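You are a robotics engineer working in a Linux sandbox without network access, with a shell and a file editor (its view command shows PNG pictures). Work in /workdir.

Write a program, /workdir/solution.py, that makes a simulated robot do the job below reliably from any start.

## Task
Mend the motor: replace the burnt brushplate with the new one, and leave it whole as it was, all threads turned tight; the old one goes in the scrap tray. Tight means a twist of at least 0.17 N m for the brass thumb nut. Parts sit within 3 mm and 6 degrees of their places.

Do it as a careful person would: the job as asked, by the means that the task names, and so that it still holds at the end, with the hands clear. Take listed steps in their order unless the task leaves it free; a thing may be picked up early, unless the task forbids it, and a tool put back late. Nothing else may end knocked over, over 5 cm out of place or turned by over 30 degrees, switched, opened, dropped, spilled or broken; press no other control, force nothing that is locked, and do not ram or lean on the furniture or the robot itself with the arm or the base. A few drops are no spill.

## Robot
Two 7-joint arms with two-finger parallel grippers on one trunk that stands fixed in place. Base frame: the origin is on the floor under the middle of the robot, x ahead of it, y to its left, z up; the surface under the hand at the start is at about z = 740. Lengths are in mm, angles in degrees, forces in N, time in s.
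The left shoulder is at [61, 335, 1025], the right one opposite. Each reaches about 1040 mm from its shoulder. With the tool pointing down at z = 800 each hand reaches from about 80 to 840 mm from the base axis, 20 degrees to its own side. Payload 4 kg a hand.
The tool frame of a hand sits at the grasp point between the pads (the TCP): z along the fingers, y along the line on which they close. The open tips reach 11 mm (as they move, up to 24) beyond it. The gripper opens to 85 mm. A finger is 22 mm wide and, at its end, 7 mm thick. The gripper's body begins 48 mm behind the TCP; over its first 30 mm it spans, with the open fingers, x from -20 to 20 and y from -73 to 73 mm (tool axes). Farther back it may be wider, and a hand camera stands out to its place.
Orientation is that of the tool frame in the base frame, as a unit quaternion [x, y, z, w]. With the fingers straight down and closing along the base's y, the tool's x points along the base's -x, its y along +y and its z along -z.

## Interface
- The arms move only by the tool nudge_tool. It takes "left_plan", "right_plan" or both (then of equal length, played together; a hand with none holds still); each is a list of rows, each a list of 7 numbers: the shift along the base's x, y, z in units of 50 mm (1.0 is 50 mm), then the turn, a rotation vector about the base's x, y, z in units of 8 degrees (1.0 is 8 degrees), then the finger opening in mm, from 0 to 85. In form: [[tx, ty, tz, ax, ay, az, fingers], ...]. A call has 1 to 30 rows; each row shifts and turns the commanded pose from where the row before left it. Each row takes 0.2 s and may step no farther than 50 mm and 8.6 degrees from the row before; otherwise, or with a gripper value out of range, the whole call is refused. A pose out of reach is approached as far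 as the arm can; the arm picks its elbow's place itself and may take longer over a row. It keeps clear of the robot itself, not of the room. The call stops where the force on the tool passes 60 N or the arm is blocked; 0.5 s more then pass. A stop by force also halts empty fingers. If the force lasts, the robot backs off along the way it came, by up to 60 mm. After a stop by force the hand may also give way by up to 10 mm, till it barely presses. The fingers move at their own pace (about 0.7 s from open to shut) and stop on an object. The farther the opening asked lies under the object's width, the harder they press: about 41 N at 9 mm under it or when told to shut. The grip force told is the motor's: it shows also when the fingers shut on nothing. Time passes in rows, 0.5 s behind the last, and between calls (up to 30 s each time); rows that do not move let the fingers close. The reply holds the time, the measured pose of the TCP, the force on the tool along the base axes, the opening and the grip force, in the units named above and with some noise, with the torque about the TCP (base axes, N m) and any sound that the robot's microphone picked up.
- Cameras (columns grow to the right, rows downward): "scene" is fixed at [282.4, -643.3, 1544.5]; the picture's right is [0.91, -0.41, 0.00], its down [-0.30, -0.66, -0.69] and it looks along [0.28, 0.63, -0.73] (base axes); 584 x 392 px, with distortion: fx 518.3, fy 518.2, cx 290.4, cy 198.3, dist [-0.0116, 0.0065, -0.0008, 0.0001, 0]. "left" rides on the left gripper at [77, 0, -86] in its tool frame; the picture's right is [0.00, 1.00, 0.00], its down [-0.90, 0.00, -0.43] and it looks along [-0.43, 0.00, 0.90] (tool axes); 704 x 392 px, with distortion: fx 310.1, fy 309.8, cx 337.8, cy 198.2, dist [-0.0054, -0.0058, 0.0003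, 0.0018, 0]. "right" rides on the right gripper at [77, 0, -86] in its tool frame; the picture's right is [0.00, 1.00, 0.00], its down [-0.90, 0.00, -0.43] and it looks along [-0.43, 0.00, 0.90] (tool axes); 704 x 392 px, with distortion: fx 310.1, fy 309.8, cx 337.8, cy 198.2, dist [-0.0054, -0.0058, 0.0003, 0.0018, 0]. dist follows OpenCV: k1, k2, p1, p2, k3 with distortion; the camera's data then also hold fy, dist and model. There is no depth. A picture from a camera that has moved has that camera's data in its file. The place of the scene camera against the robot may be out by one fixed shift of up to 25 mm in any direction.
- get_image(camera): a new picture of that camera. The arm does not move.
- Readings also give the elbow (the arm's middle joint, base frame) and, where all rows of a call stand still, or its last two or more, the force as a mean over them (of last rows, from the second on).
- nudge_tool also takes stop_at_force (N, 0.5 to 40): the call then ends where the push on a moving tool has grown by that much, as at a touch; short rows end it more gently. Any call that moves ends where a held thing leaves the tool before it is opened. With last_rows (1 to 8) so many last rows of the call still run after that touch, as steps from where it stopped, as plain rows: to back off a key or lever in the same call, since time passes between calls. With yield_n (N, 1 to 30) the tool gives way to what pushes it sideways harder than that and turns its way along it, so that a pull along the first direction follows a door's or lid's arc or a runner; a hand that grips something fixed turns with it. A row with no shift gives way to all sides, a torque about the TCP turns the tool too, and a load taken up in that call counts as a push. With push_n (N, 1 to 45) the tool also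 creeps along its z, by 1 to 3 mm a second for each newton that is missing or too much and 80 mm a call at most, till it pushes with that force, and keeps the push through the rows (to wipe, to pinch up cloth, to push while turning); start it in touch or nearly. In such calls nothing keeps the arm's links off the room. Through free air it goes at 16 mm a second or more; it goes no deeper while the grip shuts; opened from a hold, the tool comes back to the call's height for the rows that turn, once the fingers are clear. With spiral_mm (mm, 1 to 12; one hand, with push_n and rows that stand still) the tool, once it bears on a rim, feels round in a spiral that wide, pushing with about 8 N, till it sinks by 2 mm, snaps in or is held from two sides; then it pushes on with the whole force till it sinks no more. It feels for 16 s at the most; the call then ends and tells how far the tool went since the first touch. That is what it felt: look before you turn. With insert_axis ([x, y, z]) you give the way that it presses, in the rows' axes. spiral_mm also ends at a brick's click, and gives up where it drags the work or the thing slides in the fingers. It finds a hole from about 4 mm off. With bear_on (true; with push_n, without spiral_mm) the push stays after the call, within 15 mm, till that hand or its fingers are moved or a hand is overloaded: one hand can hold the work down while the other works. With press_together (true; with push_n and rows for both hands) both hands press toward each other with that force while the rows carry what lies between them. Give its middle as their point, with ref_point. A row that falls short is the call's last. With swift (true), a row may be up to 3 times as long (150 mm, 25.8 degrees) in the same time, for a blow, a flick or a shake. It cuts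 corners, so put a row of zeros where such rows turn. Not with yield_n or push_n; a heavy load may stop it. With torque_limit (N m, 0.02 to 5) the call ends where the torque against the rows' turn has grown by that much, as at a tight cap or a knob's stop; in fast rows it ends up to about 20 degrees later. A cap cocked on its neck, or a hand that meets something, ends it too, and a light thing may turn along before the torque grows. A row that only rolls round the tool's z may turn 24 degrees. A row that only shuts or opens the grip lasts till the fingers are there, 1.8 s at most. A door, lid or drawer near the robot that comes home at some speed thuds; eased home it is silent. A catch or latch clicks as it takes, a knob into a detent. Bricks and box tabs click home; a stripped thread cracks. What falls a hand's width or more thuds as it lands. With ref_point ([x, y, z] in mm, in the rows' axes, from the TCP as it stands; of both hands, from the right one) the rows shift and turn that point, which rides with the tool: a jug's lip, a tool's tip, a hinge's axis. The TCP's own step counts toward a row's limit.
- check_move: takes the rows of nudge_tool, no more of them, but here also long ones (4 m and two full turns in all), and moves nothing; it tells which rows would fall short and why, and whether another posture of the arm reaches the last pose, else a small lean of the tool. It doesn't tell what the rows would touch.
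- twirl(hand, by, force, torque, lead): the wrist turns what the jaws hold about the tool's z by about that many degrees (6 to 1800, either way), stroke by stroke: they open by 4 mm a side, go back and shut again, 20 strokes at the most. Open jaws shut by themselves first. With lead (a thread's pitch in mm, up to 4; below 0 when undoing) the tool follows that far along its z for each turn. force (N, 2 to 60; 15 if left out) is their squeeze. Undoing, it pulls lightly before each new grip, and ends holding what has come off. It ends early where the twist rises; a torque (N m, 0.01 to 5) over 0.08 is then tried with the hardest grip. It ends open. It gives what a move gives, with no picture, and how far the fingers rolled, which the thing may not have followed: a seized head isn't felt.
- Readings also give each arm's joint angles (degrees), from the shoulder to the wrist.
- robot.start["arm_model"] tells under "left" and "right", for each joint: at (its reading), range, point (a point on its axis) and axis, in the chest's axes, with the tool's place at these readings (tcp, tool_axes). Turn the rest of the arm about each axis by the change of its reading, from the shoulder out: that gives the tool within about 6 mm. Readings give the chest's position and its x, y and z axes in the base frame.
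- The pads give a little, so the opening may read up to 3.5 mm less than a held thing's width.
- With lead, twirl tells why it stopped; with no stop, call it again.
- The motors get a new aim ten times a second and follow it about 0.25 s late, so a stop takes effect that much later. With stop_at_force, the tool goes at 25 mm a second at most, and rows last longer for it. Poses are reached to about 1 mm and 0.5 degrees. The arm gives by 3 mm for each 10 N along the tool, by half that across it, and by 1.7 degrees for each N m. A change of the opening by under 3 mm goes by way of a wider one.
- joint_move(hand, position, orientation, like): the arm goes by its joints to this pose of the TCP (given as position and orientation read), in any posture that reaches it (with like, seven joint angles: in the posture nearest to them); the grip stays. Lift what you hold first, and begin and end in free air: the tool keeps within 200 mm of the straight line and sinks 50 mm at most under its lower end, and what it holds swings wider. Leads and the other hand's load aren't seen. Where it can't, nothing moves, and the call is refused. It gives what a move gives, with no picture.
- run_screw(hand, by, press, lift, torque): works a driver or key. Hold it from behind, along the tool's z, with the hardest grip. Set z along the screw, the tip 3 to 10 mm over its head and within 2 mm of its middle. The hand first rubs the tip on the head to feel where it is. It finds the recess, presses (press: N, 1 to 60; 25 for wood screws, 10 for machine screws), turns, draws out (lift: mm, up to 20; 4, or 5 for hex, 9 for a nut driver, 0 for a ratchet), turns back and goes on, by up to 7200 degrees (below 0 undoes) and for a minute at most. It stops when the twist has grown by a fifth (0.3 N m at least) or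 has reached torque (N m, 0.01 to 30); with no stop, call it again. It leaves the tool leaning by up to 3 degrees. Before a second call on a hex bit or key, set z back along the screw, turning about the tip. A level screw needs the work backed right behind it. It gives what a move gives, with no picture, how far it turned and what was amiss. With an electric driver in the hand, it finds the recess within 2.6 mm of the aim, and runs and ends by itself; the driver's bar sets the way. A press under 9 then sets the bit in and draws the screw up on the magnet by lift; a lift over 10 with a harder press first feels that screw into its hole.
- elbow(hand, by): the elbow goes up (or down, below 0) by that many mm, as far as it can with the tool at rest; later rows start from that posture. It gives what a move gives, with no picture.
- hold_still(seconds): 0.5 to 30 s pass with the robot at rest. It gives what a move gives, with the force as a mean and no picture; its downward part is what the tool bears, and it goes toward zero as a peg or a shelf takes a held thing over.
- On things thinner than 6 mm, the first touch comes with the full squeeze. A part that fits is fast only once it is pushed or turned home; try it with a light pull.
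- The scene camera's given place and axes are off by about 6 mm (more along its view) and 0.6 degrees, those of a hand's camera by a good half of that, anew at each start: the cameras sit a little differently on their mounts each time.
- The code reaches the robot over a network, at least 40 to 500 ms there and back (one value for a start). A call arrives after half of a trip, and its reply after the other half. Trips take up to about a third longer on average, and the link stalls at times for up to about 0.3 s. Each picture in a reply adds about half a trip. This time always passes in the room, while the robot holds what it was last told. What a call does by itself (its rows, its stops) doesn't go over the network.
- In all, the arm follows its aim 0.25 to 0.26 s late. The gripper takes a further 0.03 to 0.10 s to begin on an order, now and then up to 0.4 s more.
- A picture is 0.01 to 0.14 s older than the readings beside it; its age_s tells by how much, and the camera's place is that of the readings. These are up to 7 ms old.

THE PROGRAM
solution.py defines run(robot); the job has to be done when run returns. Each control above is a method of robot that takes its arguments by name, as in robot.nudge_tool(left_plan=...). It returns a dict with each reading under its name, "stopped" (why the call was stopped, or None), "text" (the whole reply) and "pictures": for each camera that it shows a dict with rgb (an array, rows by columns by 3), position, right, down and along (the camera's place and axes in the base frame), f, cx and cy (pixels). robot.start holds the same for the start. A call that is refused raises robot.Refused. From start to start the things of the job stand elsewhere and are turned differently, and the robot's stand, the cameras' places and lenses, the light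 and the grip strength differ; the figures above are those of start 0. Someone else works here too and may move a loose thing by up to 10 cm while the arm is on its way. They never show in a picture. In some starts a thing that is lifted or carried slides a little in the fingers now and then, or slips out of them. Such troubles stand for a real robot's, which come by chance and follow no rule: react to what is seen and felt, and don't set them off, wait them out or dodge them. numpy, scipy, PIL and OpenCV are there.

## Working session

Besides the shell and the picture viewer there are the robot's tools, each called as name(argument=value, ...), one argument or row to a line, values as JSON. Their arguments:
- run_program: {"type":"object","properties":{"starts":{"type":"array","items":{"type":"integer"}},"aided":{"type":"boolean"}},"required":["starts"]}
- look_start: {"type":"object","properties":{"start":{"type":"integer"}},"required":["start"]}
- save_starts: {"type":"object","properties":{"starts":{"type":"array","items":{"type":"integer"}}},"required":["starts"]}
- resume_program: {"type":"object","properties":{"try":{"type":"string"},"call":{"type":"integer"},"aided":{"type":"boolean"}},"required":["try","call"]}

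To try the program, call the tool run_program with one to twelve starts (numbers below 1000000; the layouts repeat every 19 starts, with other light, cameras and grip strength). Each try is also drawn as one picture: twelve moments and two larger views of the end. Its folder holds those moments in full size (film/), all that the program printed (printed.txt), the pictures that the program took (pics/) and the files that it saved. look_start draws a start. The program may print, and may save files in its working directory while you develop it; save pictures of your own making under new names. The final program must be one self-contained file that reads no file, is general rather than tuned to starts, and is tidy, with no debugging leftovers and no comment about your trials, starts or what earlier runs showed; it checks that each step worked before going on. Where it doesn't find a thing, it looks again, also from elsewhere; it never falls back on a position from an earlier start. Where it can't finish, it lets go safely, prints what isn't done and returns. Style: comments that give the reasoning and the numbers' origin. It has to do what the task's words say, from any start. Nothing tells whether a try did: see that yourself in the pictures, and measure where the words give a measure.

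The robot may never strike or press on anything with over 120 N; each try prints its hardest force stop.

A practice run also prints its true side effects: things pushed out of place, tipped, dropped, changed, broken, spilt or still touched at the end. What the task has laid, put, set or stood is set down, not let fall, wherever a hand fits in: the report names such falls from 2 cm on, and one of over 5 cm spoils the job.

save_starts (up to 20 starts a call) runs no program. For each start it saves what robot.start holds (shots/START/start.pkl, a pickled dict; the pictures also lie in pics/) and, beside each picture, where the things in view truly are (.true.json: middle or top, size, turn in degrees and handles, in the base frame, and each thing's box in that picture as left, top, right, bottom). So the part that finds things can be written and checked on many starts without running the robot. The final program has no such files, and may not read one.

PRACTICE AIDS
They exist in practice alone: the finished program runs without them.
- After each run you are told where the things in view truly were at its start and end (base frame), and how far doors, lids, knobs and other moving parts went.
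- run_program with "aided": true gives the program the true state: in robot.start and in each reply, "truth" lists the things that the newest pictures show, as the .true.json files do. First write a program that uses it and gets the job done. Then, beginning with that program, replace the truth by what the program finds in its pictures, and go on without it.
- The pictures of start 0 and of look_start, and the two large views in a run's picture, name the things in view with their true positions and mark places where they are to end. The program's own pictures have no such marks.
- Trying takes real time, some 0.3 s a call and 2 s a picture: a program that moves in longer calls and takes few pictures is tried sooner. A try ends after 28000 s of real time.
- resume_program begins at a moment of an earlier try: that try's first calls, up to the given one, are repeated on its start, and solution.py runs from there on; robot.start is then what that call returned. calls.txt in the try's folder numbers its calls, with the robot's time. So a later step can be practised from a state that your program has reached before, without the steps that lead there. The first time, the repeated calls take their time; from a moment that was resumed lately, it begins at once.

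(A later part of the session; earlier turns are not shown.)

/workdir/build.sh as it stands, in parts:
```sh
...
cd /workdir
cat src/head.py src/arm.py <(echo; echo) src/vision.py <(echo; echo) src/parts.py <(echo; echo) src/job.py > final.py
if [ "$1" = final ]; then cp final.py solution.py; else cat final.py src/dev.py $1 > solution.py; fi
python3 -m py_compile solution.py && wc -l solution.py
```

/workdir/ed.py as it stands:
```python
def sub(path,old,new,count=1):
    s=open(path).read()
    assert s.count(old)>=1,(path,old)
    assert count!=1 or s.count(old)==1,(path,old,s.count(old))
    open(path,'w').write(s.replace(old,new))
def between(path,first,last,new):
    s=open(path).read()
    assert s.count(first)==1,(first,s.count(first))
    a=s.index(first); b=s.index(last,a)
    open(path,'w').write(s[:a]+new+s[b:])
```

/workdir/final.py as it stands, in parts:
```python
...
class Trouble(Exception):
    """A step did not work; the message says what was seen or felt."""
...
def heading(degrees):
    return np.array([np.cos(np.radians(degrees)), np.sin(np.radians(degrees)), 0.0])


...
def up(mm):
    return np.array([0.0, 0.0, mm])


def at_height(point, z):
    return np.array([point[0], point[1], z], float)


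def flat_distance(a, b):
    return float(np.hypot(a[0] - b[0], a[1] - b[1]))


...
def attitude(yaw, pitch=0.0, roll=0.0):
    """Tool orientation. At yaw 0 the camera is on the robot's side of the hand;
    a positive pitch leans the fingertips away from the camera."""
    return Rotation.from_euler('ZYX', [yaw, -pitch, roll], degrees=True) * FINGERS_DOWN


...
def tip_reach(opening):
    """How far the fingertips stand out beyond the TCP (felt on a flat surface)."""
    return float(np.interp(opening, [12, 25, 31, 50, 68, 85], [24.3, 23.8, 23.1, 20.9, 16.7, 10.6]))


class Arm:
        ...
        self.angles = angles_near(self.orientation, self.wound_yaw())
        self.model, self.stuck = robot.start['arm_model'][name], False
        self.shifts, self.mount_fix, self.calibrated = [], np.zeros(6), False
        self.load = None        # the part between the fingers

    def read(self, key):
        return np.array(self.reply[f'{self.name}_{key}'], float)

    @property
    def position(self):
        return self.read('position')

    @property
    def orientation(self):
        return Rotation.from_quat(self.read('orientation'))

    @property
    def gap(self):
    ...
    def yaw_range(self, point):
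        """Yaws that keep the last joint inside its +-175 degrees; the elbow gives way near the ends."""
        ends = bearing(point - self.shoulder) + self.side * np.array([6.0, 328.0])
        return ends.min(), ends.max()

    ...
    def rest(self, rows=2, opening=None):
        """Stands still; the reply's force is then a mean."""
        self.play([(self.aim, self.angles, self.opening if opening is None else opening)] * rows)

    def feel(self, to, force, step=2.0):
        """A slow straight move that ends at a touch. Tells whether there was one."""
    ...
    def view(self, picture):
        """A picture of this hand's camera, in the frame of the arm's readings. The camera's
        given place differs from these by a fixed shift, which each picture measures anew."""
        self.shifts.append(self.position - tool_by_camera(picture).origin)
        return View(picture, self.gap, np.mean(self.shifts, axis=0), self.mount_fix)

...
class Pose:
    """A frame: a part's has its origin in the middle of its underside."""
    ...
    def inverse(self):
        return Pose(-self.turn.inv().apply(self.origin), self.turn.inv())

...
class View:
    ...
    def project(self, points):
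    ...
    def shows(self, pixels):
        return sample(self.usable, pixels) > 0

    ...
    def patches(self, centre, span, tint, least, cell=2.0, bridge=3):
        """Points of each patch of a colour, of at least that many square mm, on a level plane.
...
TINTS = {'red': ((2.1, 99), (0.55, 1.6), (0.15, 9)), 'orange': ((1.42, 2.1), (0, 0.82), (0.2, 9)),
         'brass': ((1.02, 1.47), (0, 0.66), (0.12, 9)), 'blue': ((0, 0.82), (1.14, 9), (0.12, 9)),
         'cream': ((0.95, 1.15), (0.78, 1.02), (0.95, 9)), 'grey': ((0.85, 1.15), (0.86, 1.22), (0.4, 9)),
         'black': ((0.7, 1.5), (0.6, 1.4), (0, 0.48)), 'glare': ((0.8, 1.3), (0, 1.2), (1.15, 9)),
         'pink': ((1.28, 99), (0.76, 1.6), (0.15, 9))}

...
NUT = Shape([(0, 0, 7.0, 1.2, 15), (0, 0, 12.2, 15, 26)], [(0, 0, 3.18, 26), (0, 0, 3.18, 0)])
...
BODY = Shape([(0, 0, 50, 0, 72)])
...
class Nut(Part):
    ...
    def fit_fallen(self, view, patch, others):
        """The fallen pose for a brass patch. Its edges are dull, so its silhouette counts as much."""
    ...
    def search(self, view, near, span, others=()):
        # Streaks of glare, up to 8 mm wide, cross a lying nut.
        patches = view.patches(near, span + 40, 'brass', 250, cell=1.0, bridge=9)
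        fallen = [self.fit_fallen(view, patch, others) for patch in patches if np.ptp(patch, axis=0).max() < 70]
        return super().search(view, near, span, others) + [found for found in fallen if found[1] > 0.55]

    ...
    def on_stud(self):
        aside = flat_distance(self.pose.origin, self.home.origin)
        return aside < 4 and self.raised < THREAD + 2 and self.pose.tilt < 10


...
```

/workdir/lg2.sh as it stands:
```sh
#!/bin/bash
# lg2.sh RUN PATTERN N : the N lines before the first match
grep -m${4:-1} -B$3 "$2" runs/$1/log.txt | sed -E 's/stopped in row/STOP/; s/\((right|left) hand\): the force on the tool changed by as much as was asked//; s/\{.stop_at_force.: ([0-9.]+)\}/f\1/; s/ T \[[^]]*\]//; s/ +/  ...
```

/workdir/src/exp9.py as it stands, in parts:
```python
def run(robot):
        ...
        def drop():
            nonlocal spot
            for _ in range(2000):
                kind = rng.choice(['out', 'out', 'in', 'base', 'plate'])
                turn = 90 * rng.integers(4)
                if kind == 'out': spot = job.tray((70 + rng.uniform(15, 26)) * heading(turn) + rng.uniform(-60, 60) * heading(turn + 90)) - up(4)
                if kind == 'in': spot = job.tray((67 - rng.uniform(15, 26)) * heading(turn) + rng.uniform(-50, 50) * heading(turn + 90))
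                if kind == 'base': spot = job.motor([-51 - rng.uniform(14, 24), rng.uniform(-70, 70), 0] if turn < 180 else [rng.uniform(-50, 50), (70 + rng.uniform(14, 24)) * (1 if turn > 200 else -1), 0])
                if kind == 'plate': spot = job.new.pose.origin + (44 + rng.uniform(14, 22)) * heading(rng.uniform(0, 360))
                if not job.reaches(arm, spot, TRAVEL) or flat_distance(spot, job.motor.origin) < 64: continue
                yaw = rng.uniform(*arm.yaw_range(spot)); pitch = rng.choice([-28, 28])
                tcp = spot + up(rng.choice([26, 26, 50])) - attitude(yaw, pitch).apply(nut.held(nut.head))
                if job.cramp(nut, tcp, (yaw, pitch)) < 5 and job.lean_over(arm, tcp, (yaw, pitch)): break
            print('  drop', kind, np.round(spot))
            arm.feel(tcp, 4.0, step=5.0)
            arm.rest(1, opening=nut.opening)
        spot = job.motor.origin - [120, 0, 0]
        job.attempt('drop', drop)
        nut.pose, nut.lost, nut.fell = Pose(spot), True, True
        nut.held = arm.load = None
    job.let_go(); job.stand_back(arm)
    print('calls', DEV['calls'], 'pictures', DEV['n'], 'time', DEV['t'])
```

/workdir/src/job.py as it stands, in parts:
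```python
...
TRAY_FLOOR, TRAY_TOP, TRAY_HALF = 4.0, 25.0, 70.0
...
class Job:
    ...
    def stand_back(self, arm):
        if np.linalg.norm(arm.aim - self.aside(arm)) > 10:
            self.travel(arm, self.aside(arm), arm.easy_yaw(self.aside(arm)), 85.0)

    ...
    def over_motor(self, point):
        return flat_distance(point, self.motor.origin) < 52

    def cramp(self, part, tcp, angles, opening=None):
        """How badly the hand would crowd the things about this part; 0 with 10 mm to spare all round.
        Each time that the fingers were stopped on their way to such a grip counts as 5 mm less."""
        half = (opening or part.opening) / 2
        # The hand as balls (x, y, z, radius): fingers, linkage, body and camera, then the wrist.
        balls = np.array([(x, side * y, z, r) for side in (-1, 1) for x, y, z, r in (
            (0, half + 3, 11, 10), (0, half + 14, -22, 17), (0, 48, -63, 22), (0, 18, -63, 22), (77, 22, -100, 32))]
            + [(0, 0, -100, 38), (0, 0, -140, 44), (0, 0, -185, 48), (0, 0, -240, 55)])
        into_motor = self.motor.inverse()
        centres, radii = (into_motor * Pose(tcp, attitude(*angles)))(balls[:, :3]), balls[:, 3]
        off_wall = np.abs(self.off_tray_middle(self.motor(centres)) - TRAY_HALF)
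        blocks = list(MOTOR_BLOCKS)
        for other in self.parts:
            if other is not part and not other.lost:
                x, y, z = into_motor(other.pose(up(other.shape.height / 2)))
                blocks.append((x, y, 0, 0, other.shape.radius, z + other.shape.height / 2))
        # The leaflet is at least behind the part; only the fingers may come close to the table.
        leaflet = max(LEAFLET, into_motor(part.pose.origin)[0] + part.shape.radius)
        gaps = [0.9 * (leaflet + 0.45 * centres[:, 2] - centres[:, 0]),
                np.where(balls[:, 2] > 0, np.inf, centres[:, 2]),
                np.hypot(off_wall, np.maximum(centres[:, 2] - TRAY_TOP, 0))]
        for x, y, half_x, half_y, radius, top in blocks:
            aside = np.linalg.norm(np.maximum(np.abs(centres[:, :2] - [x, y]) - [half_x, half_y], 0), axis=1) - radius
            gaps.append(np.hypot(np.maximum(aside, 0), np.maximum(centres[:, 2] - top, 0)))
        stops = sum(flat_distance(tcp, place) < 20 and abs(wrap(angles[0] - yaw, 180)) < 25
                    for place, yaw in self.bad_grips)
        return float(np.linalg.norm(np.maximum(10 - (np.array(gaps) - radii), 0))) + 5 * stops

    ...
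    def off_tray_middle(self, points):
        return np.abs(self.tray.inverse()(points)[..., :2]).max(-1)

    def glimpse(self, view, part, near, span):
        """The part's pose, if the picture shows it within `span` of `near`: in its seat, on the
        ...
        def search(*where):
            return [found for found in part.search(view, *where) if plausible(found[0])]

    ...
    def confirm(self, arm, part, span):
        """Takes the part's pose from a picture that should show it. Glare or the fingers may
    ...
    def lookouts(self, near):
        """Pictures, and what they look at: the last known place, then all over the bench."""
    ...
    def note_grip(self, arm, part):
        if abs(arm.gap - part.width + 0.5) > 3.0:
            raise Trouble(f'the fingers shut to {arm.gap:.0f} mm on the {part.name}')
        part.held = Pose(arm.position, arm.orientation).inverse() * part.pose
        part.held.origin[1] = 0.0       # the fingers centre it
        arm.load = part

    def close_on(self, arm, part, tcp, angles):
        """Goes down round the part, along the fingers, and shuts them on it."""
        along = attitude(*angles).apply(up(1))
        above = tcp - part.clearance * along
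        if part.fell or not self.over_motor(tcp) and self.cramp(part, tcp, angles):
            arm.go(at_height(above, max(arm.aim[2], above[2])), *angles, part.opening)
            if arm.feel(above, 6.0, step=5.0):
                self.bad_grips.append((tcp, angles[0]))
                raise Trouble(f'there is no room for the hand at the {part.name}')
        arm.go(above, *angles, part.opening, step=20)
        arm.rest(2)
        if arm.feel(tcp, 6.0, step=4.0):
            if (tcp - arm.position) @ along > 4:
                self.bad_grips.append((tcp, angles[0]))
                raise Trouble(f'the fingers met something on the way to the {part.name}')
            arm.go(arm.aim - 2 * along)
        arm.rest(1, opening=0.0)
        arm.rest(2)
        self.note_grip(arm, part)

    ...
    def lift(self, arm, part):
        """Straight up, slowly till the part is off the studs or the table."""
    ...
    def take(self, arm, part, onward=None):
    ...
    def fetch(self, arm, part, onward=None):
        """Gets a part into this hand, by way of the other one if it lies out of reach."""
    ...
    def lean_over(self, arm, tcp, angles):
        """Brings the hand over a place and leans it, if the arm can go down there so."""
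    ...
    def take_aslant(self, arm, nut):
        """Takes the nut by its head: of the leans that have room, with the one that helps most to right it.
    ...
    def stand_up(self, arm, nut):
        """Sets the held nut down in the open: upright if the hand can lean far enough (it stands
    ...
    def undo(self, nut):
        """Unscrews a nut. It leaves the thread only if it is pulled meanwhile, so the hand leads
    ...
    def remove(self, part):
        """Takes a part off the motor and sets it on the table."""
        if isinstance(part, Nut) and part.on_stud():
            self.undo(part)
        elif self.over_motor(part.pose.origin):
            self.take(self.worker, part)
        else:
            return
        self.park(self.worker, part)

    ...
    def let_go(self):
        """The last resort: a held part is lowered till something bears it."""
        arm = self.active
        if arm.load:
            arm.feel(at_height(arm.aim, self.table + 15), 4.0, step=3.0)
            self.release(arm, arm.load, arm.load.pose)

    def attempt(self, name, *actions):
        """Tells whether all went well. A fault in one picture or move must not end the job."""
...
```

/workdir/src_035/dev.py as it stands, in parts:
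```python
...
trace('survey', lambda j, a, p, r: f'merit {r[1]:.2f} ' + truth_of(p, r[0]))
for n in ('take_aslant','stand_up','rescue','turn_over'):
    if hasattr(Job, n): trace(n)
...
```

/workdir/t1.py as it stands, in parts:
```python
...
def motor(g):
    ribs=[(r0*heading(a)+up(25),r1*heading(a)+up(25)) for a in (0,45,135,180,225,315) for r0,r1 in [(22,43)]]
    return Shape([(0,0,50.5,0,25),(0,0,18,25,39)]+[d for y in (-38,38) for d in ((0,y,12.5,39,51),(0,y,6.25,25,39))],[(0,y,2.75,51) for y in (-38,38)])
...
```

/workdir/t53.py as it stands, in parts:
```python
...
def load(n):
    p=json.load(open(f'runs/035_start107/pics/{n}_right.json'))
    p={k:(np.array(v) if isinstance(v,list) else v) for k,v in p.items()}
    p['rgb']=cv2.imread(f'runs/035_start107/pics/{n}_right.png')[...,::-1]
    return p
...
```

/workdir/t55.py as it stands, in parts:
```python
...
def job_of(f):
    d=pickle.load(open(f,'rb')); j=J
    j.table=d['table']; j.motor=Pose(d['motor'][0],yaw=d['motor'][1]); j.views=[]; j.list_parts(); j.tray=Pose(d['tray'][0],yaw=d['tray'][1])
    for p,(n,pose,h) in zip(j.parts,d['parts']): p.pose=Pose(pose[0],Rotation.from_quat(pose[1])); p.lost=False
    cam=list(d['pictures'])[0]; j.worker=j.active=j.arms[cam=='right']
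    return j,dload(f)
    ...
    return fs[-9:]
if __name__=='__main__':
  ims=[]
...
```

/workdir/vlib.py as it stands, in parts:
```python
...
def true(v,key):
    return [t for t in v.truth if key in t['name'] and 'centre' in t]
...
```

View /workdir/v/a.png

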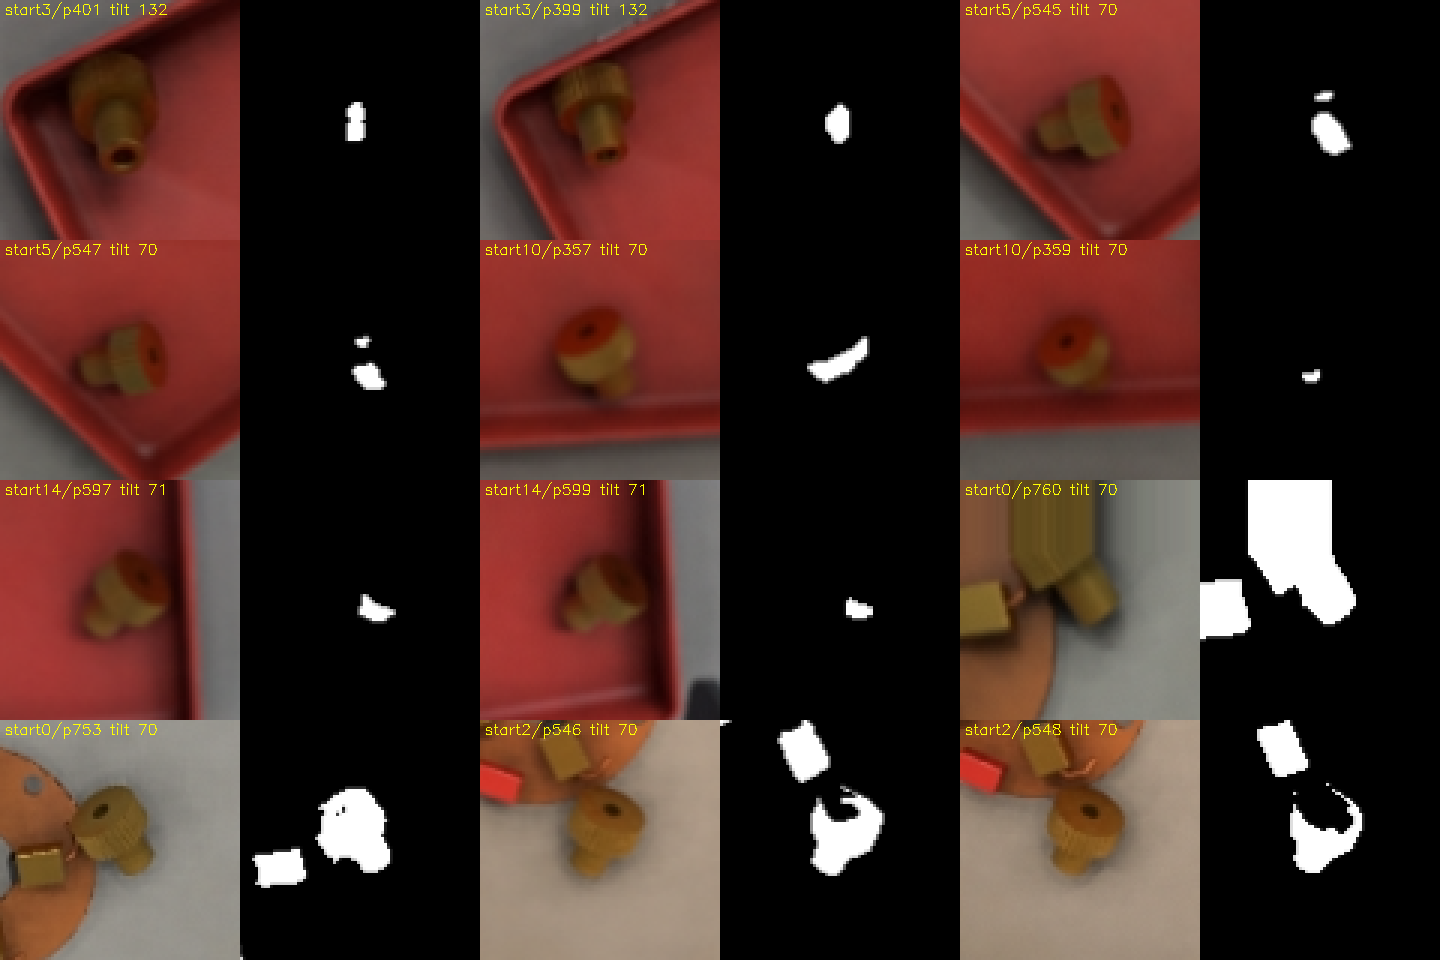

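```bash
cd /workdir; for r in 16 17; do ./lg2.sh 037_start$r "TROUBLE there is no free" 24 | grep -v "> \|picture" | cut -c1-190 | sed -E 's/ J7.*//' | sed -n '1,14p'; echo; done; cat > t56.py <<'E'
from t55 import *
import sys
from multiprocessing import Pool
TINTS['mirror']=((1.02,99),(0,0.52),(0.12,9))
TINTS['mirror2']=((1.02,99),(0,0.58),(0.12,9))
OPT=[('brass',9),('brass',3),('mirror',9),('mirror',3),('mirror2',9),('mirror2',3)]
def one(f):
    j,v=job_of(f); ts=[t for t in true(v,'nut') if t['centre'][2]<770]
    if not ts: return
    t=ts[0]; c=np.array(t['centre'])
    if t['tilt']<20 or not v.shows(v.project(c+np.array([[[0,0,0],[15,0,0],[-15,0,0],[0,15,0],[0,-15,0]]]))).all(): return
    nut=j.nuts[0]; intray=j.off_tray_middle(c)<70; z=744 if intray else 740
    near=flat_distance(c,j.new.pose.origin)<80
    out=[]
    for tint,b in OPT:
        ps=[p for p in v.patches(at_height(c,z),110,tint,250,cell=1.,bridge=b) if np.ptp(p,axis=0).max()<70]
        fits=[nut.fit_fallen(v,p,[(BODY,j.motor)]) for p in ps]
        out.append([(float(np.linalg.norm(p(up(13))-c)),abs(p.tilt-t['tilt']),s) for p,s in fits])
    return f,'tray' if intray else 'plate' if near else 'wall' if j.off_tray_middle(c)<110 else 'open',t['tilt'],out
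if __name__=='__main__':
    fs=sorted(glob.glob('runs/037_*/p*confirm.pkl'))+sorted(glob.glob('runs/037_*/p*lookouts.pkl'))[::2]
    fs=fs[::2]
    print(len(fs))
    with Pool(2) as P: res=[r for r in P.map(one,fs) if r]
    pickle.dump(res,open('nutres.pkl','wb'))
E
cv=1 OMP_NUM_THREADS=1 timeout 570 python3 t56.py
```

```text
[ 88 206.8] < confirm right nut: err [-0.9 -1.9 -2.2] yaw 0.0 tilt 70.5 | true [646.0, -255.0, 757.0] 99.0 180
[ 89 208.8] nudge r 4 [ 639.7 -270.3 911.6] d [ 0.5 -2.7 1.7] [ 0.8 -0. 0. ] F [0.2, 0.0, 0.6] gap 85.1 0.1
[ 90 212.4] nudge r 15 [ 647.2 -255.9 909.5] d [ 0.8 -2.3 -0.4] [-111.8 0. -0.2] F [0.4, -0.8, -0.4] gap 85.1 0.1
[ 92 213.9] nudge r 3 [ 648.2 -256.2 864. ] d [ 1.8 -2.6 1.1] [-111.9 15.1 -0.1] F [0.7, 0.1, -0.1] gap 85.1 0.1
[ 92 213.9] < lean_over ('right', (array([ 646.4, -253.6, 770.7]), (np.float64(-111.78519401122622), 15)), True)
[ 93 215.0] nudge r 2 [ 649.8 -252.2 863.3] d [ 1.6 -3. 0.3] [-111.9 15.1 -0.1] F [0.0, 0.0, -0.5] gap 38.3 0.1
[ 94 218.6] nudge r 15 f6.0 [ 648.8 -250.7 788.5] d [ 0.6 -1.5 0.1] [-111.9 15.1 -0.1] F [0.7, -0.2, 0.0] gap 38.3 0.1
[ 95 219.7] nudge r 2 [ 648.9 -249.2 788.5] d [ 0.7 -0. 0.1] [-111.9 15.1 -0.1] F [0.2, 0.3, 1.0] gap 38.3 0.1
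[ 96 220.7] nudge r 2 [ 648.9 -249.2 788.6] d [ 0.7 -0. 0.2] [-111.9 15.1 -0.1] F [-0.4, -0.2, 0.0] gap 38.3 0.1
[ 97 222.3] nudge r 5 f6.0 [ 646.7 -255.4 769.8] d [ 0.3 -1.8 -0.9] [-111.9 15.1 -0.1] F [0.4, -0.3, 0.5] gap 38.3 0.2
[ 98 223.6] nudge r 1 [ 646.6 -255.1 770. ] d [ 0. -0.7 -0.3] [-111.9 15.1 -0.1] F [0.6, -0.3, -0.5] gap 25.0 44.4
[ 99 224.6] nudge r 2 [ 646.6 -255.1 770. ] d [ 0. -0.7 -0.3] [-111.9 15.1 -0.1] F [0.0, -0.8, 0.2] gap 25.0 44.6
[100 226.2] nudge r 1 f20.0 [ 647.6 -255.5 774.7] d [ 1. -1.1 1. ] [-111.9 15.1 -0.1] F [-0.1, 0.1, -0.9] gap 25.0 44.6
[101 228.8] nudge r 6 [ 647.9 -253.7 912.2] d [1. 1.1 2.3] [-111.6 -0.1 -0.1] F [1.2, 0.4, -0.5] gap 25.0 44.8

[578 990.3] < confirm right nut: err [-0.3 2.2 -1.3] yaw 0.0 tilt 70.5 | true [476.0, -225.0, 756.0] -3.0 80
[579 992.2] nudge r 4 [ 482.5 -239.2 910.5] d [-1.2 -1.3 0.7] [59.8 0.1 -0.1] F [-0.5, 0.3, 0.4] gap 84.9 0.1
[580 998.8] nudge r 30 [ 474.2 -220.8 910.2] d [ 0.3 -1.2 0.4] [-60.5 0.1 0.1] F [0.5, -0.4, 0.1] gap 85.4 0.0
[582 1000.1] nudge r 3 [ 474.2 -220.4 862.6] d [ 0.3 -0.8 -0.2] [-60.4 14.9 0.2] F [0.5, -0.1, 0.6] gap 85.4 0.0
[582 1000.1] < lean_over ('right', (array([ 473.9, -219.6, 770.6]), (np.float64(-60.79177526134583), 15)), True)
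[583 1001.1] nudge r 2 [ 471.7 -216.5 862.4] d [ 0.1 -1. -0.4] [-60.5 14.9 0.3] F [0.0, 0.4, -0.5] gap 38.4 0.1
[584 1004.7] nudge r 15 f6.0 [ 472.2 -216.9 788. ] d [ 0.6 -1.4 -0.3] [-60.4 14.9 0. ] F [0.1, 0.3, -0.6] gap 38.4 0.1
[585 1005.7] nudge r 2 [ 471.5 -215.7 787.9] d [-0.1 -0.2 -0.4] [-60.4 14.9 0. ] F [0.8, -0.5, 0.9] gap 38.4 0.0
[586 1006.8] nudge r 2 [ 471.6 -215.8 788.1] d [-0. -0.3 -0.1] [-60.4 14.9 0.2] F [1.1, 1.1, 0.0] gap 38.4 0.1
[587 1008.4] nudge r 5 f6.0 [ 474.3 -220.6 770.8] d [ 0.4 -1. 0.2] [-60.4 14.9 0.2] F [1.3, 0.1, -0.6] gap 38.4 0.0
[588 1014.0] nudge r 1 [ 474.1 -220.6 770.8] d [ 0. -0.5 0.1] [-60.4 14.9 0. ] F [-0.1, -0.8, 0.3] gap 26.9 40.0
[589 1015.0] nudge r 2 [ 474.1 -220.6 770.8] d [ 0. -0.5 0.1] [-60.4 14.9 0. ] F [-0.2, -0.5, -0.2] gap 26.9 40.1
[590 1015.8] nudge r 1 f20.0 [ 474. -220.9 773.3] d [-0.1 -0.8 -0.8] [-60.4 14.8 -0. ] F [-0.3, 0.1, -1.1] gap 26.9 39.7
[591 1017.6] nudge r 6 [ 473.6 -220.8 910.6] d [-0.5 -0.4 0.8] [-60.3 -0.1 0.1] F [0.2, 0.2, -2.0] gap 26.9 39.7

296
```

```bash
cd /workdir; cat > t57.py <<'E'
import pickle,numpy as np
res=pickle.load(open('nutres.pkl','rb'))
OPT=[('brass',9),('brass',3),('mirror',9),('mirror',3),('mirror2',9),('mirror2',3)]
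for combo in [(0,),(1,),(2,),(3,),(4,),(5,),(0,3),(0,5),(0,1,2),(0,2,3),(0,1,2,3),(0,4,5)]:
    s=''
    for kind in ('open','wall','tray','plate'):
        n=ok=bad=0
        for f,k,t,out in res:
            if k!=kind: continue
            n+=1
            c=[x for i in combo for x in out[i] if x[2]>.55]
            if c:
                b=max(c,key=lambda x:x[2])
                if b[0]<4 and b[1]<25: ok+=1
                else: bad+=1
        s+=f' | {kind} {ok}/{n} bad {bad}'
    print([OPT[i] for i in combo],s)
for f,k,t,out in res:
    c=[x for i in (0,2,3) for x in out[i]]
    b=max(c,key=lambda x:x[2],default=(0,0,0))
    if b[2]<.55 or b[0]>4 or b[1]>25: print(f[9:],k,t,np.round(b,2))
E
python3 t57.py
```

```text
[('brass', 9)]  | open 71/71 bad 0 | wall 25/27 bad 0 | tray 19/72 bad 3 | plate 12/37 bad 0
[('brass', 3)]  | open 71/71 bad 0 | wall 24/27 bad 0 | tray 16/72 bad 0 | plate 29/37 bad 3
[('mirror', 9)]  | open 69/71 bad 0 | wall 25/27 bad 0 | tray 61/72 bad 8 | plate 10/37 bad 1
[('mirror', 3)]  | open 61/71 bad 0 | wall 15/27 bad 0 | tray 59/72 bad 7 | plate 21/37 bad 0
[('mirror2', 9)]  | open 71/71 bad 0 | wall 27/27 bad 0 | tray 59/72 bad 10 | plate 9/37 bad 1
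[('mirror2', 3)]  | open 71/71 bad 0 | wall 26/27 bad 0 | tray 60/72 bad 10 | plate 14/37 bad 1
[('brass', 9), ('mirror', 3)]  | open 71/71 bad 0 | wall 25/27 bad 0 | tray 60/72 bad 7 | plate 25/37 bad 0
[('brass', 9), ('mirror2', 3)]  | open 71/71 bad 0 | wall 27/27 bad 0 | tray 61/72 bad 10 | plate 21/37 bad 1
[('brass', 9), ('brass', 3), ('mirror', 9)]  | open 71/71 bad 0 | wall 27/27 bad 0 | tray 61/72 bad 8 | plate 33/37 bad 2
[('brass', 9), ('mirror', 9), ('mirror', 3)]  | open 71/71 bad 0 | wall 27/27 bad 0 | tray 61/72 bad 8 | plate 25/37 bad 1
[('brass', 9), ('brass', 3), ('mirror', 9), ('mirror', 3)]  | open 71/71 bad 0 | wall 27/27 bad 0 | tray 61/72 bad 8 | plate 33/37 bad 2
[('brass', 9), ('mirror2', 9), ('mirror2', 3)]  | open 71/71 bad 0 | wall 27/27 bad 0 | tray 61/72 bad 10 | plate 21/37 bad 1
start0/p800_confirm.pkl plate 70 [62.01  0.5   0.44]
start0/p874_confirm.pkl plate 70 [62.85  0.5   0.49]
start17/p102_confirm.pkl tray 180 [4.29 0.   0.71]
start0/p755_lookouts.pkl plate 70 [66.33  0.5   0.55]
start0/p774_lookouts.pkl plate 70 [ 65.87 110.     0.43]
start0/p784_lookouts.pkl plate 70 [66.69 20.    0.47]
start0/p821_lookouts.pkl plate 70 [64.72 20.    0.51]
start0/p850_lookouts.pkl plate 70 [10.77  0.5   0.37]
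start0/p886_lookouts.pkl plate 70 [61.63  0.5   0.5 ]
start2/p546_lookouts.pkl plate 70 [ 63.46 110.     0.45]
start2/p554_lookouts.pkl plate 70 [12.2  0.5  0.5]
start2/p573_lookouts.pkl plate 70 [15.62 20.    0.48]
start2/p627_lookouts.pkl plate 70 [64.1   0.5   0.49]
start3/p405_lookouts.pkl tray 132 [ 8.52 61.5   0.69]
start3/p424_lookouts.pkl tray 132 [ 6.63 42.    0.51]
start3/p443_lookouts.pkl tray 132 [ 7.45 61.5   0.58]
start3/p466_lookouts.pkl tray 132 [ 7.21 61.5   0.69]
start3/p474_lookouts.pkl tray 132 [ 8.22 42.    0.54]
start3/p493_lookouts.pkl tray 132 [ 8.53 61.5   0.69]
start3/p512_lookouts.pkl tray 132 [ 6.89 42.    0.53]
start3/p531_lookouts.pkl tray 132 [ 7.26 61.5   0.57]
start3/p550_lookouts.pkl tray 132 [ 7.33 61.5   0.7 ]
start3/p558_lookouts.pkl tray 132 [ 8.51 42.    0.55]
```

```bash
cd /workdir; python3 - <<'E'
import pickle,numpy as np
res=pickle.load(open('nutres.pkl','rb'))
for i,n in ((0,'brass9'),(1,'brass3'),(2,'mirror9')):
    F=sorted([round(x[2],2) for f,k,t,out in res for x in out[i] if x[0]>12])[-12:]
    T=sorted([round(x[2],2) for f,k,t,out in res for x in out[i] if x[0]<4 and x[1]<25 and k==('plate' if i==1 else 'tray')])
    print(n,'false',[float(x) for x in F],'\n   true',[float(x) for x in T[:25]])
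E
sed -n '/def take(self/,/def fetch/p;/def take_aslant/,/# ---- a flat/p' src/job.py
```

```text
brass9 false [0.33, 0.34, 0.35, 0.36, 0.36, 0.37, 0.38, 0.4, 0.44, 0.45, 0.48, 0.5] 
   true [0.4, 0.46, 0.51, 0.51, 0.56, 0.58, 0.6, 0.62, 0.65, 0.65, 0.67, 0.68, 0.69, 0.7, 0.7, 0.7, 0.7, 0.71, 0.72, 0.73, 0.75, 0.77, 0.82]
brass3 false [0.27, 0.28, 0.29, 0.3, 0.33, 0.33, 0.34, 0.35, 0.36, 0.38, 0.47, 0.5] 
   true [0.43, 0.46, 0.52, 0.55, 0.57, 0.65, 0.72, 0.73, 0.74, 0.75, 0.76, 0.77, 0.77, 0.79, 0.79, 0.79, 0.8, 0.81, 0.82, 0.82, 0.83, 0.85, 0.86, 0.86, 0.86]
mirror9 false [0.48, 0.48, 0.48, 0.49, 0.49, 0.5, 0.51, 0.51, 0.52, 0.53, 0.54, 0.55] 
   true [0.61, 0.62, 0.63, 0.64, 0.67, 0.68, 0.69, 0.69, 0.69, 0.7, 0.71, 0.71, 0.71, 0.71, 0.72, 0.72, 0.72, 0.72, 0.72, 0.72, 0.73, 0.73, 0.73, 0.73, 0.74]
    def take(self, arm, part, onward=None):
        self.use(arm)
        if not arm.calibrated:
            self.calibrate_on(arm, part)
        for _ in range(6):
            yaw = self.sight(arm, part, onward)
            if not self.is_awkward(part, yaw):
                self.grip(arm, part, yaw)
                return self.lift(arm, part)
            self.take_aslant(arm, part)
            self.stand_up(arm, part)
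        raise Trouble(f'the {part.name} does not stay upright')

    def fetch(self, arm, part, onward=None):
    def take_aslant(self, arm, nut):
        """Takes the nut by its head: of the leans that have room, with the one that helps most to right it.
        An upside-down nut's head lies too low for more than 20 degrees."""
        head, upside_down = nut.pose(nut.head), nut.pose.tilt > 180 - FALLEN
        lying = nut.pose.tilt > FALLEN and not upside_down
        yaws = [arm.unwound(bearing(nut.pose.axis) + turn, head) for turn in range(0, 360, 90 if lying else 20)]
        leans = [(yaw, pitch) for yaw in yaws if yaw is not None
                 for pitch in (range(-20, 21, 10) if upside_down else range(-30, 31, 15))]

        def cost(lean):
            left = self.righting(attitude(*lean).inv().apply(nut.pose.axis))[1]
            cramp = self.cramp(nut, self.round_head(nut, *lean), lean)
            return cramp ** 2 + 0.6 * left + 0.006 * abs(lean[0] - arm.yaw)

        for lean in sorted(leans, key=cost)[:12]:
            tcp = self.round_head(nut, *lean)
            if self.lean_over(arm, tcp, lean):
                self.close_on(arm, nut, tcp, (*lean, 0.0))
                return self.lift(arm, nut)
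        raise Trouble(f'the hand cannot get at the {nut.name}')

    def stand_up(self, arm, nut):
        """Sets the held nut down in the open: upright if the hand can lean far enough (it stands
        from 12 degrees off), else on its side, with room and wrist range to take it again."""
        pitch, left = self.righting(nut.held.axis)
        if 12 < left < 70:
            pitch = min((pitch - 70 + left, pitch + 70 - left), key=abs)
        for spot in self.free_spots(nut, [arm]):
            # The hand leans out to its arm's own side, where the wrist bends most freely.
            for yaw in bearing(spot - arm.shoulder) + arm.side * np.array([105, 135, 75, 165]):
                tcp = spot + nut.head - attitude(yaw, pitch).apply(nut.held(nut.head))
                leans = [(yaw, pitch)] + [(yaw, 30), (yaw + 180, 30)] * int(left > 12)
                if any(arm.unwound(lean[0], tcp) is None or self.cramp(nut, tcp - up(8), lean) > 1 for lean in leans):
                    continue
                if self.lean_over(arm, tcp, (yaw, pitch)):
                    arm.go(tcp + up(30), step=30)
                    if not arm.feel(tcp + up(6), 4.0, step=4.0):
                        arm.feel(tcp - up(16), 2.5, step=1.0)
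                    self.check_hold(arm, nut)
                    self.release(arm, nut, arm.carried(nut))
                    return self.rise(arm)

    # ---- a flat part that has fallen
```

```bash
cd /workdir; python3 - <<'E'
from ed import *
sub('src/vision.py', """         'pink': ((1.28, 99), (0.76, 1.6), (0.15, 9))}""", """         'pink': ((1.28, 99), (0.76, 1.6), (0.15, 9)), 'red brass': ((1.02, 99), (0, 0.52), (0.12, 9))}""")
between('src/parts.py', "        # Streaks of glare, up to 8 mm wide", "    @property\n    def raised", '''        # Streaks of glare, up to 8 mm wide, cross a lying nut, but a brush holder may be as near
        # to it. In the tray it mirrors the red.
        patches = [patch for tint, bridge in (('brass', 9), ('brass', 3), ('red brass', 9))
                   for patch in view.patches(near, span + 40, tint, 250, cell=1.0, bridge=bridge)]
        fallen = [self.fit_fallen(view, patch, others) for patch in patches if np.ptp(patch, axis=0).max() < 70]
        return super().search(view, near, span, others) + [found for found in fallen if found[1] > 0.58]

''')
sub('src/job.py', '''                self.bad_grips.append((tcp, angles[0]))
''', '', count=0)
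sub('src/job.py', '''        above = tcp - part.clearance * along
''', '''        above = tcp - part.clearance * along
        self.bad_grips.append((tcp, angles[0]))     # till it has worked
''')
sub('src/job.py', '''        arm.rest(2)
        self.note_grip(arm, part)
''', '''        arm.rest(2)
        self.note_grip(arm, part)
        self.bad_grips.pop()
''')
sub('src/job.py', '''Each time that the fingers were stopped on their way to such a grip counts as 5 mm less.''', '''Each time that such a grip has failed counts as 5 mm less.''')
sub('src/job.py', '''        off_wall = np.abs(self.off_tray_middle(self.motor(centres)) - TRAY_HALF)
''', '''        # Both fingers have to be on the same side of the tray's wall.
        outside = self.off_tray_middle(np.vstack([tcp + attitude(*angles).apply(up(15)), self.motor(centres)])) - TRAY_HALF
        off_wall = np.maximum(np.sign(outside[0]) * outside[1:], 0)
''')
sub('src/job.py', '''        outside = self.off_tray_middle(np.vstack([tcp + attitude(*angles).apply(up(15)), self.motor(centres)])) - TRAY_HALF
        off_wall = np.maximum(np.sign(outside[0]) * outside[1:], 0)
''', '''        wall_side = np.sign(self.off_tray_middle(tool(up(15))) - TRAY_HALF)
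        off_wall = np.maximum(wall_side * (self.off_tray_middle(self.motor(centres)) - TRAY_HALF), 0)
''')
sub('src/job.py', '''        into_motor = self.motor.inverse()
        centres, radii = (into_motor * Pose(tcp, attitude(*angles)))(balls[:, :3]), balls[:, 3]
''', '''        tool, into_motor = Pose(tcp, attitude(*angles)), self.motor.inverse()
        centres, radii = into_motor(tool(balls[:, :3])), balls[:, 3]
''')
sub('src/job.py', '''            self.take_aslant(arm, part)
            self.stand_up(arm, part)
''', '''            if self.take_aslant(arm, part):
                self.stand_up(arm, part)
            else:
                self.draw_out(arm, part)
''')
sub('src/job.py', '''        """Takes the nut by its head: of the leans that have room, with the one that helps most to right it.
        An upside-down nut's head lies too low for more than 20 degrees."""
''', '''        """Takes the nut by its head, with the lean that has room and helps most to right it, and tells
        whether there is one. An upside-down nut's head lies too low for more than 20 degrees."""
''')
sub('src/job.py', '''            if self.lean_over(arm, tcp, lean):
                self.close_on(arm, nut, tcp, (*lean, 0.0))
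                return self.lift(arm, nut)
        raise Trouble(f'the hand cannot get at the {nut.name}')
''', '''            if self.cramp(nut, tcp, lean) < 16 and self.lean_over(arm, tcp, lean):
                self.close_on(arm, nut, tcp, (*lean, 0.0))
                self.lift(arm, nut)
                return True
        return False

    def draw_out(self, arm, nut):
        """Draws a nut that lies in a corner 25 mm towards more room, under the shut fingertips."""
        top = max(nut.pose(nut.head) + up(NUT.radius), nut.pose.origin, key=lambda point: point[2])
        way = min((25 * heading(direction) for direction in range(0, 360, 30)),
                  key=lambda shift: sum(self.cramp(nut, top + shift, [yaw]) for yaw in (0, 45, 90, 135)))

        def touch(lean):
            """The TCP that puts the tips' lowest edge on the nut."""
            return top - attitude(*lean).apply([11 * np.sign(lean[1]), 0, tip_reach(0)])

        leans = itertools.product(np.linspace(*arm.yaw_range(top), 15), (0, -20, 20))
        for lean in sorted(leans, key=lambda lean: self.cramp(nut, touch(lean), lean, 1.0) + 0.4 * abs(lean[1]))[:12]:
            if self.lean_over(arm, touch(lean), lean):
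                arm.rest(1, opening=0.0)
                if arm.feel(touch(lean) + up(8), 3.0, step=5.0) or arm.feel(touch(lean) - up(12), 3.0, step=1.0):
                    arm.feel(arm.aim + way - up(1.0), 12.0, step=3.0)
                nut.lost = True
                raise Trouble(f'there was no room to grip the {nut.name}, so it was drawn aside')
        raise Trouble(f'the hand cannot get at the {nut.name}')
''')
sub('src/job.py', '''        """Takes a part off the motor and sets it on the table."""
        if isinstance(part, Nut) and part.on_stud():
            self.undo(part)
        elif self.over_motor(part.pose.origin):
            self.take(self.worker, part)
''', '''        """Takes a part off the motor and sets it on the table, out of the way."""
        if isinstance(part, Nut) and part.on_stud():
            self.undo(part)
        elif self.over_motor(part.pose.origin) or part.fell:
            self.fetch(self.worker, part)
''')
sub('src/dev.py', "('take_aslant','stand_up'", "('take_aslant','draw_out','stand_up'")
sub('src/exp9.py', "    job.let_go(); job.stand_back(arm)", "    job.attempt('end', job.free_hand); job.attempt('end', job.let_go, lambda: job.stand_back(arm))")
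sub('src/exp9.py', "['out', 'out', 'in', 'base', 'plate']", "['out', 'in', 'in', 'base', 'base', 'plate']")
E
./build.sh src/exp9.py; awk 'length>120' final.py
python3 - <<'E'
import sys; sys.path.insert(0,'/workdir')
from final import *
for p in (-20,20): print(p, attitude(0,p).apply([[11,0,24],[-11,0,24]]).round(1))
E
cat > t58.py <<'E'
from t55 import *
import time
from multiprocessing import Pool
def one(f):
    j,v=job_of(f); nut=j.nuts[0]; t=time.time()
    place=at_height(v.tool.origin+[25,0,0],740)
    p=j.glimpse(v,nut,place,260); t=time.time()-t
    ts=[x for x in true(v,'nut') if flat_distance(x['centre'],j.nuts[1].pose.origin)>5]
    if p is None: return f,None,[x['centre'] for x in ts if v.shows(v.project(np.array([[x['centre']]])))[0,0] and flat_distance(x['centre'],place)<200],t
    return f,min([np.linalg.norm(p(up(13))-x['centre']) for x in ts],default=999),p.origin,t
if __name__=='__main__':
    fs=sorted(glob.glob('runs/037_*/p*lookouts.pkl'))[::3]
    with Pool(2) as P: res=P.map(one,fs)
    print(len(res),sum(r[1] is not None and r[1]<6 for r in res),'time',np.mean([r[3] for r in res]),max(r[3] for r in res))
    for r in res:
        if r[1] is None and r[2] or r[1] is not None and r[1]>6: print(r)
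E
OMP_NUM_THREADS=1 timeout 500 python3 t58.py
```

```text
1963 solution.py
-20 [[-18.5   0.  -18.8]
 [  2.1   0.  -26.3]]
20 [[ -2.1   0.  -26.3]
 [ 18.5   0.  -18.8]]
157 79 time 1.209660891514675 3.1823465824127197
('runs/037_start0/p760_lookouts.pkl', None, [[508.0, 177.0, 751.0]], 2.145155668258667)
('runs/037_start0/p781_lookouts.pkl', np.float64(6.8463910598618325), array([511.28, 182.85, 746.6 ]), 1.0301399230957031)
('runs/037_start0/p863_lookouts.pkl', None, [[508.0, 177.0, 751.0]], 0.8532528877258301)
('runs/037_start2/p573_lookouts.pkl', np.float64(21.859453400997218), array([630.23, 277.21, 742.71]), 0.4673917293548584)
('runs/037_start2/p612_lookouts.pkl', None, [[648.0, 274.0, 751.0]], 1.0593323707580566)
('runs/037_start3/p403_lookouts.pkl', None, [[479.0, -365.0, 762.0]], 1.0407907962799072)
('runs/037_start3/p424_lookouts.pkl', None, [[479.0, -365.0, 762.0]], 1.0448713302612305)
('runs/037_start3/p445_lookouts.pkl', None, [[479.0, -365.0, 762.0]], 1.094400405883789)
('runs/037_start3/p470_lookouts.pkl', None, [[479.0, -365.0, 762.0]], 1.012397289276123)
('runs/037_start3/p491_lookouts.pkl', None, [[479.0, -365.0, 762.0]], 0.9672393798828125)
('runs/037_start3/p512_lookouts.pkl', None, [[479.0, -365.0, 762.0]], 0.9713084697723389)
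('runs/037_start3/p533_lookouts.pkl', None, [[479.0, -365.0, 762.0]], 0.9650888442993164)
('runs/037_start3/p554_lookouts.pkl', None, [[479.0, -365.0, 762.0]], 1.0509028434753418)
```

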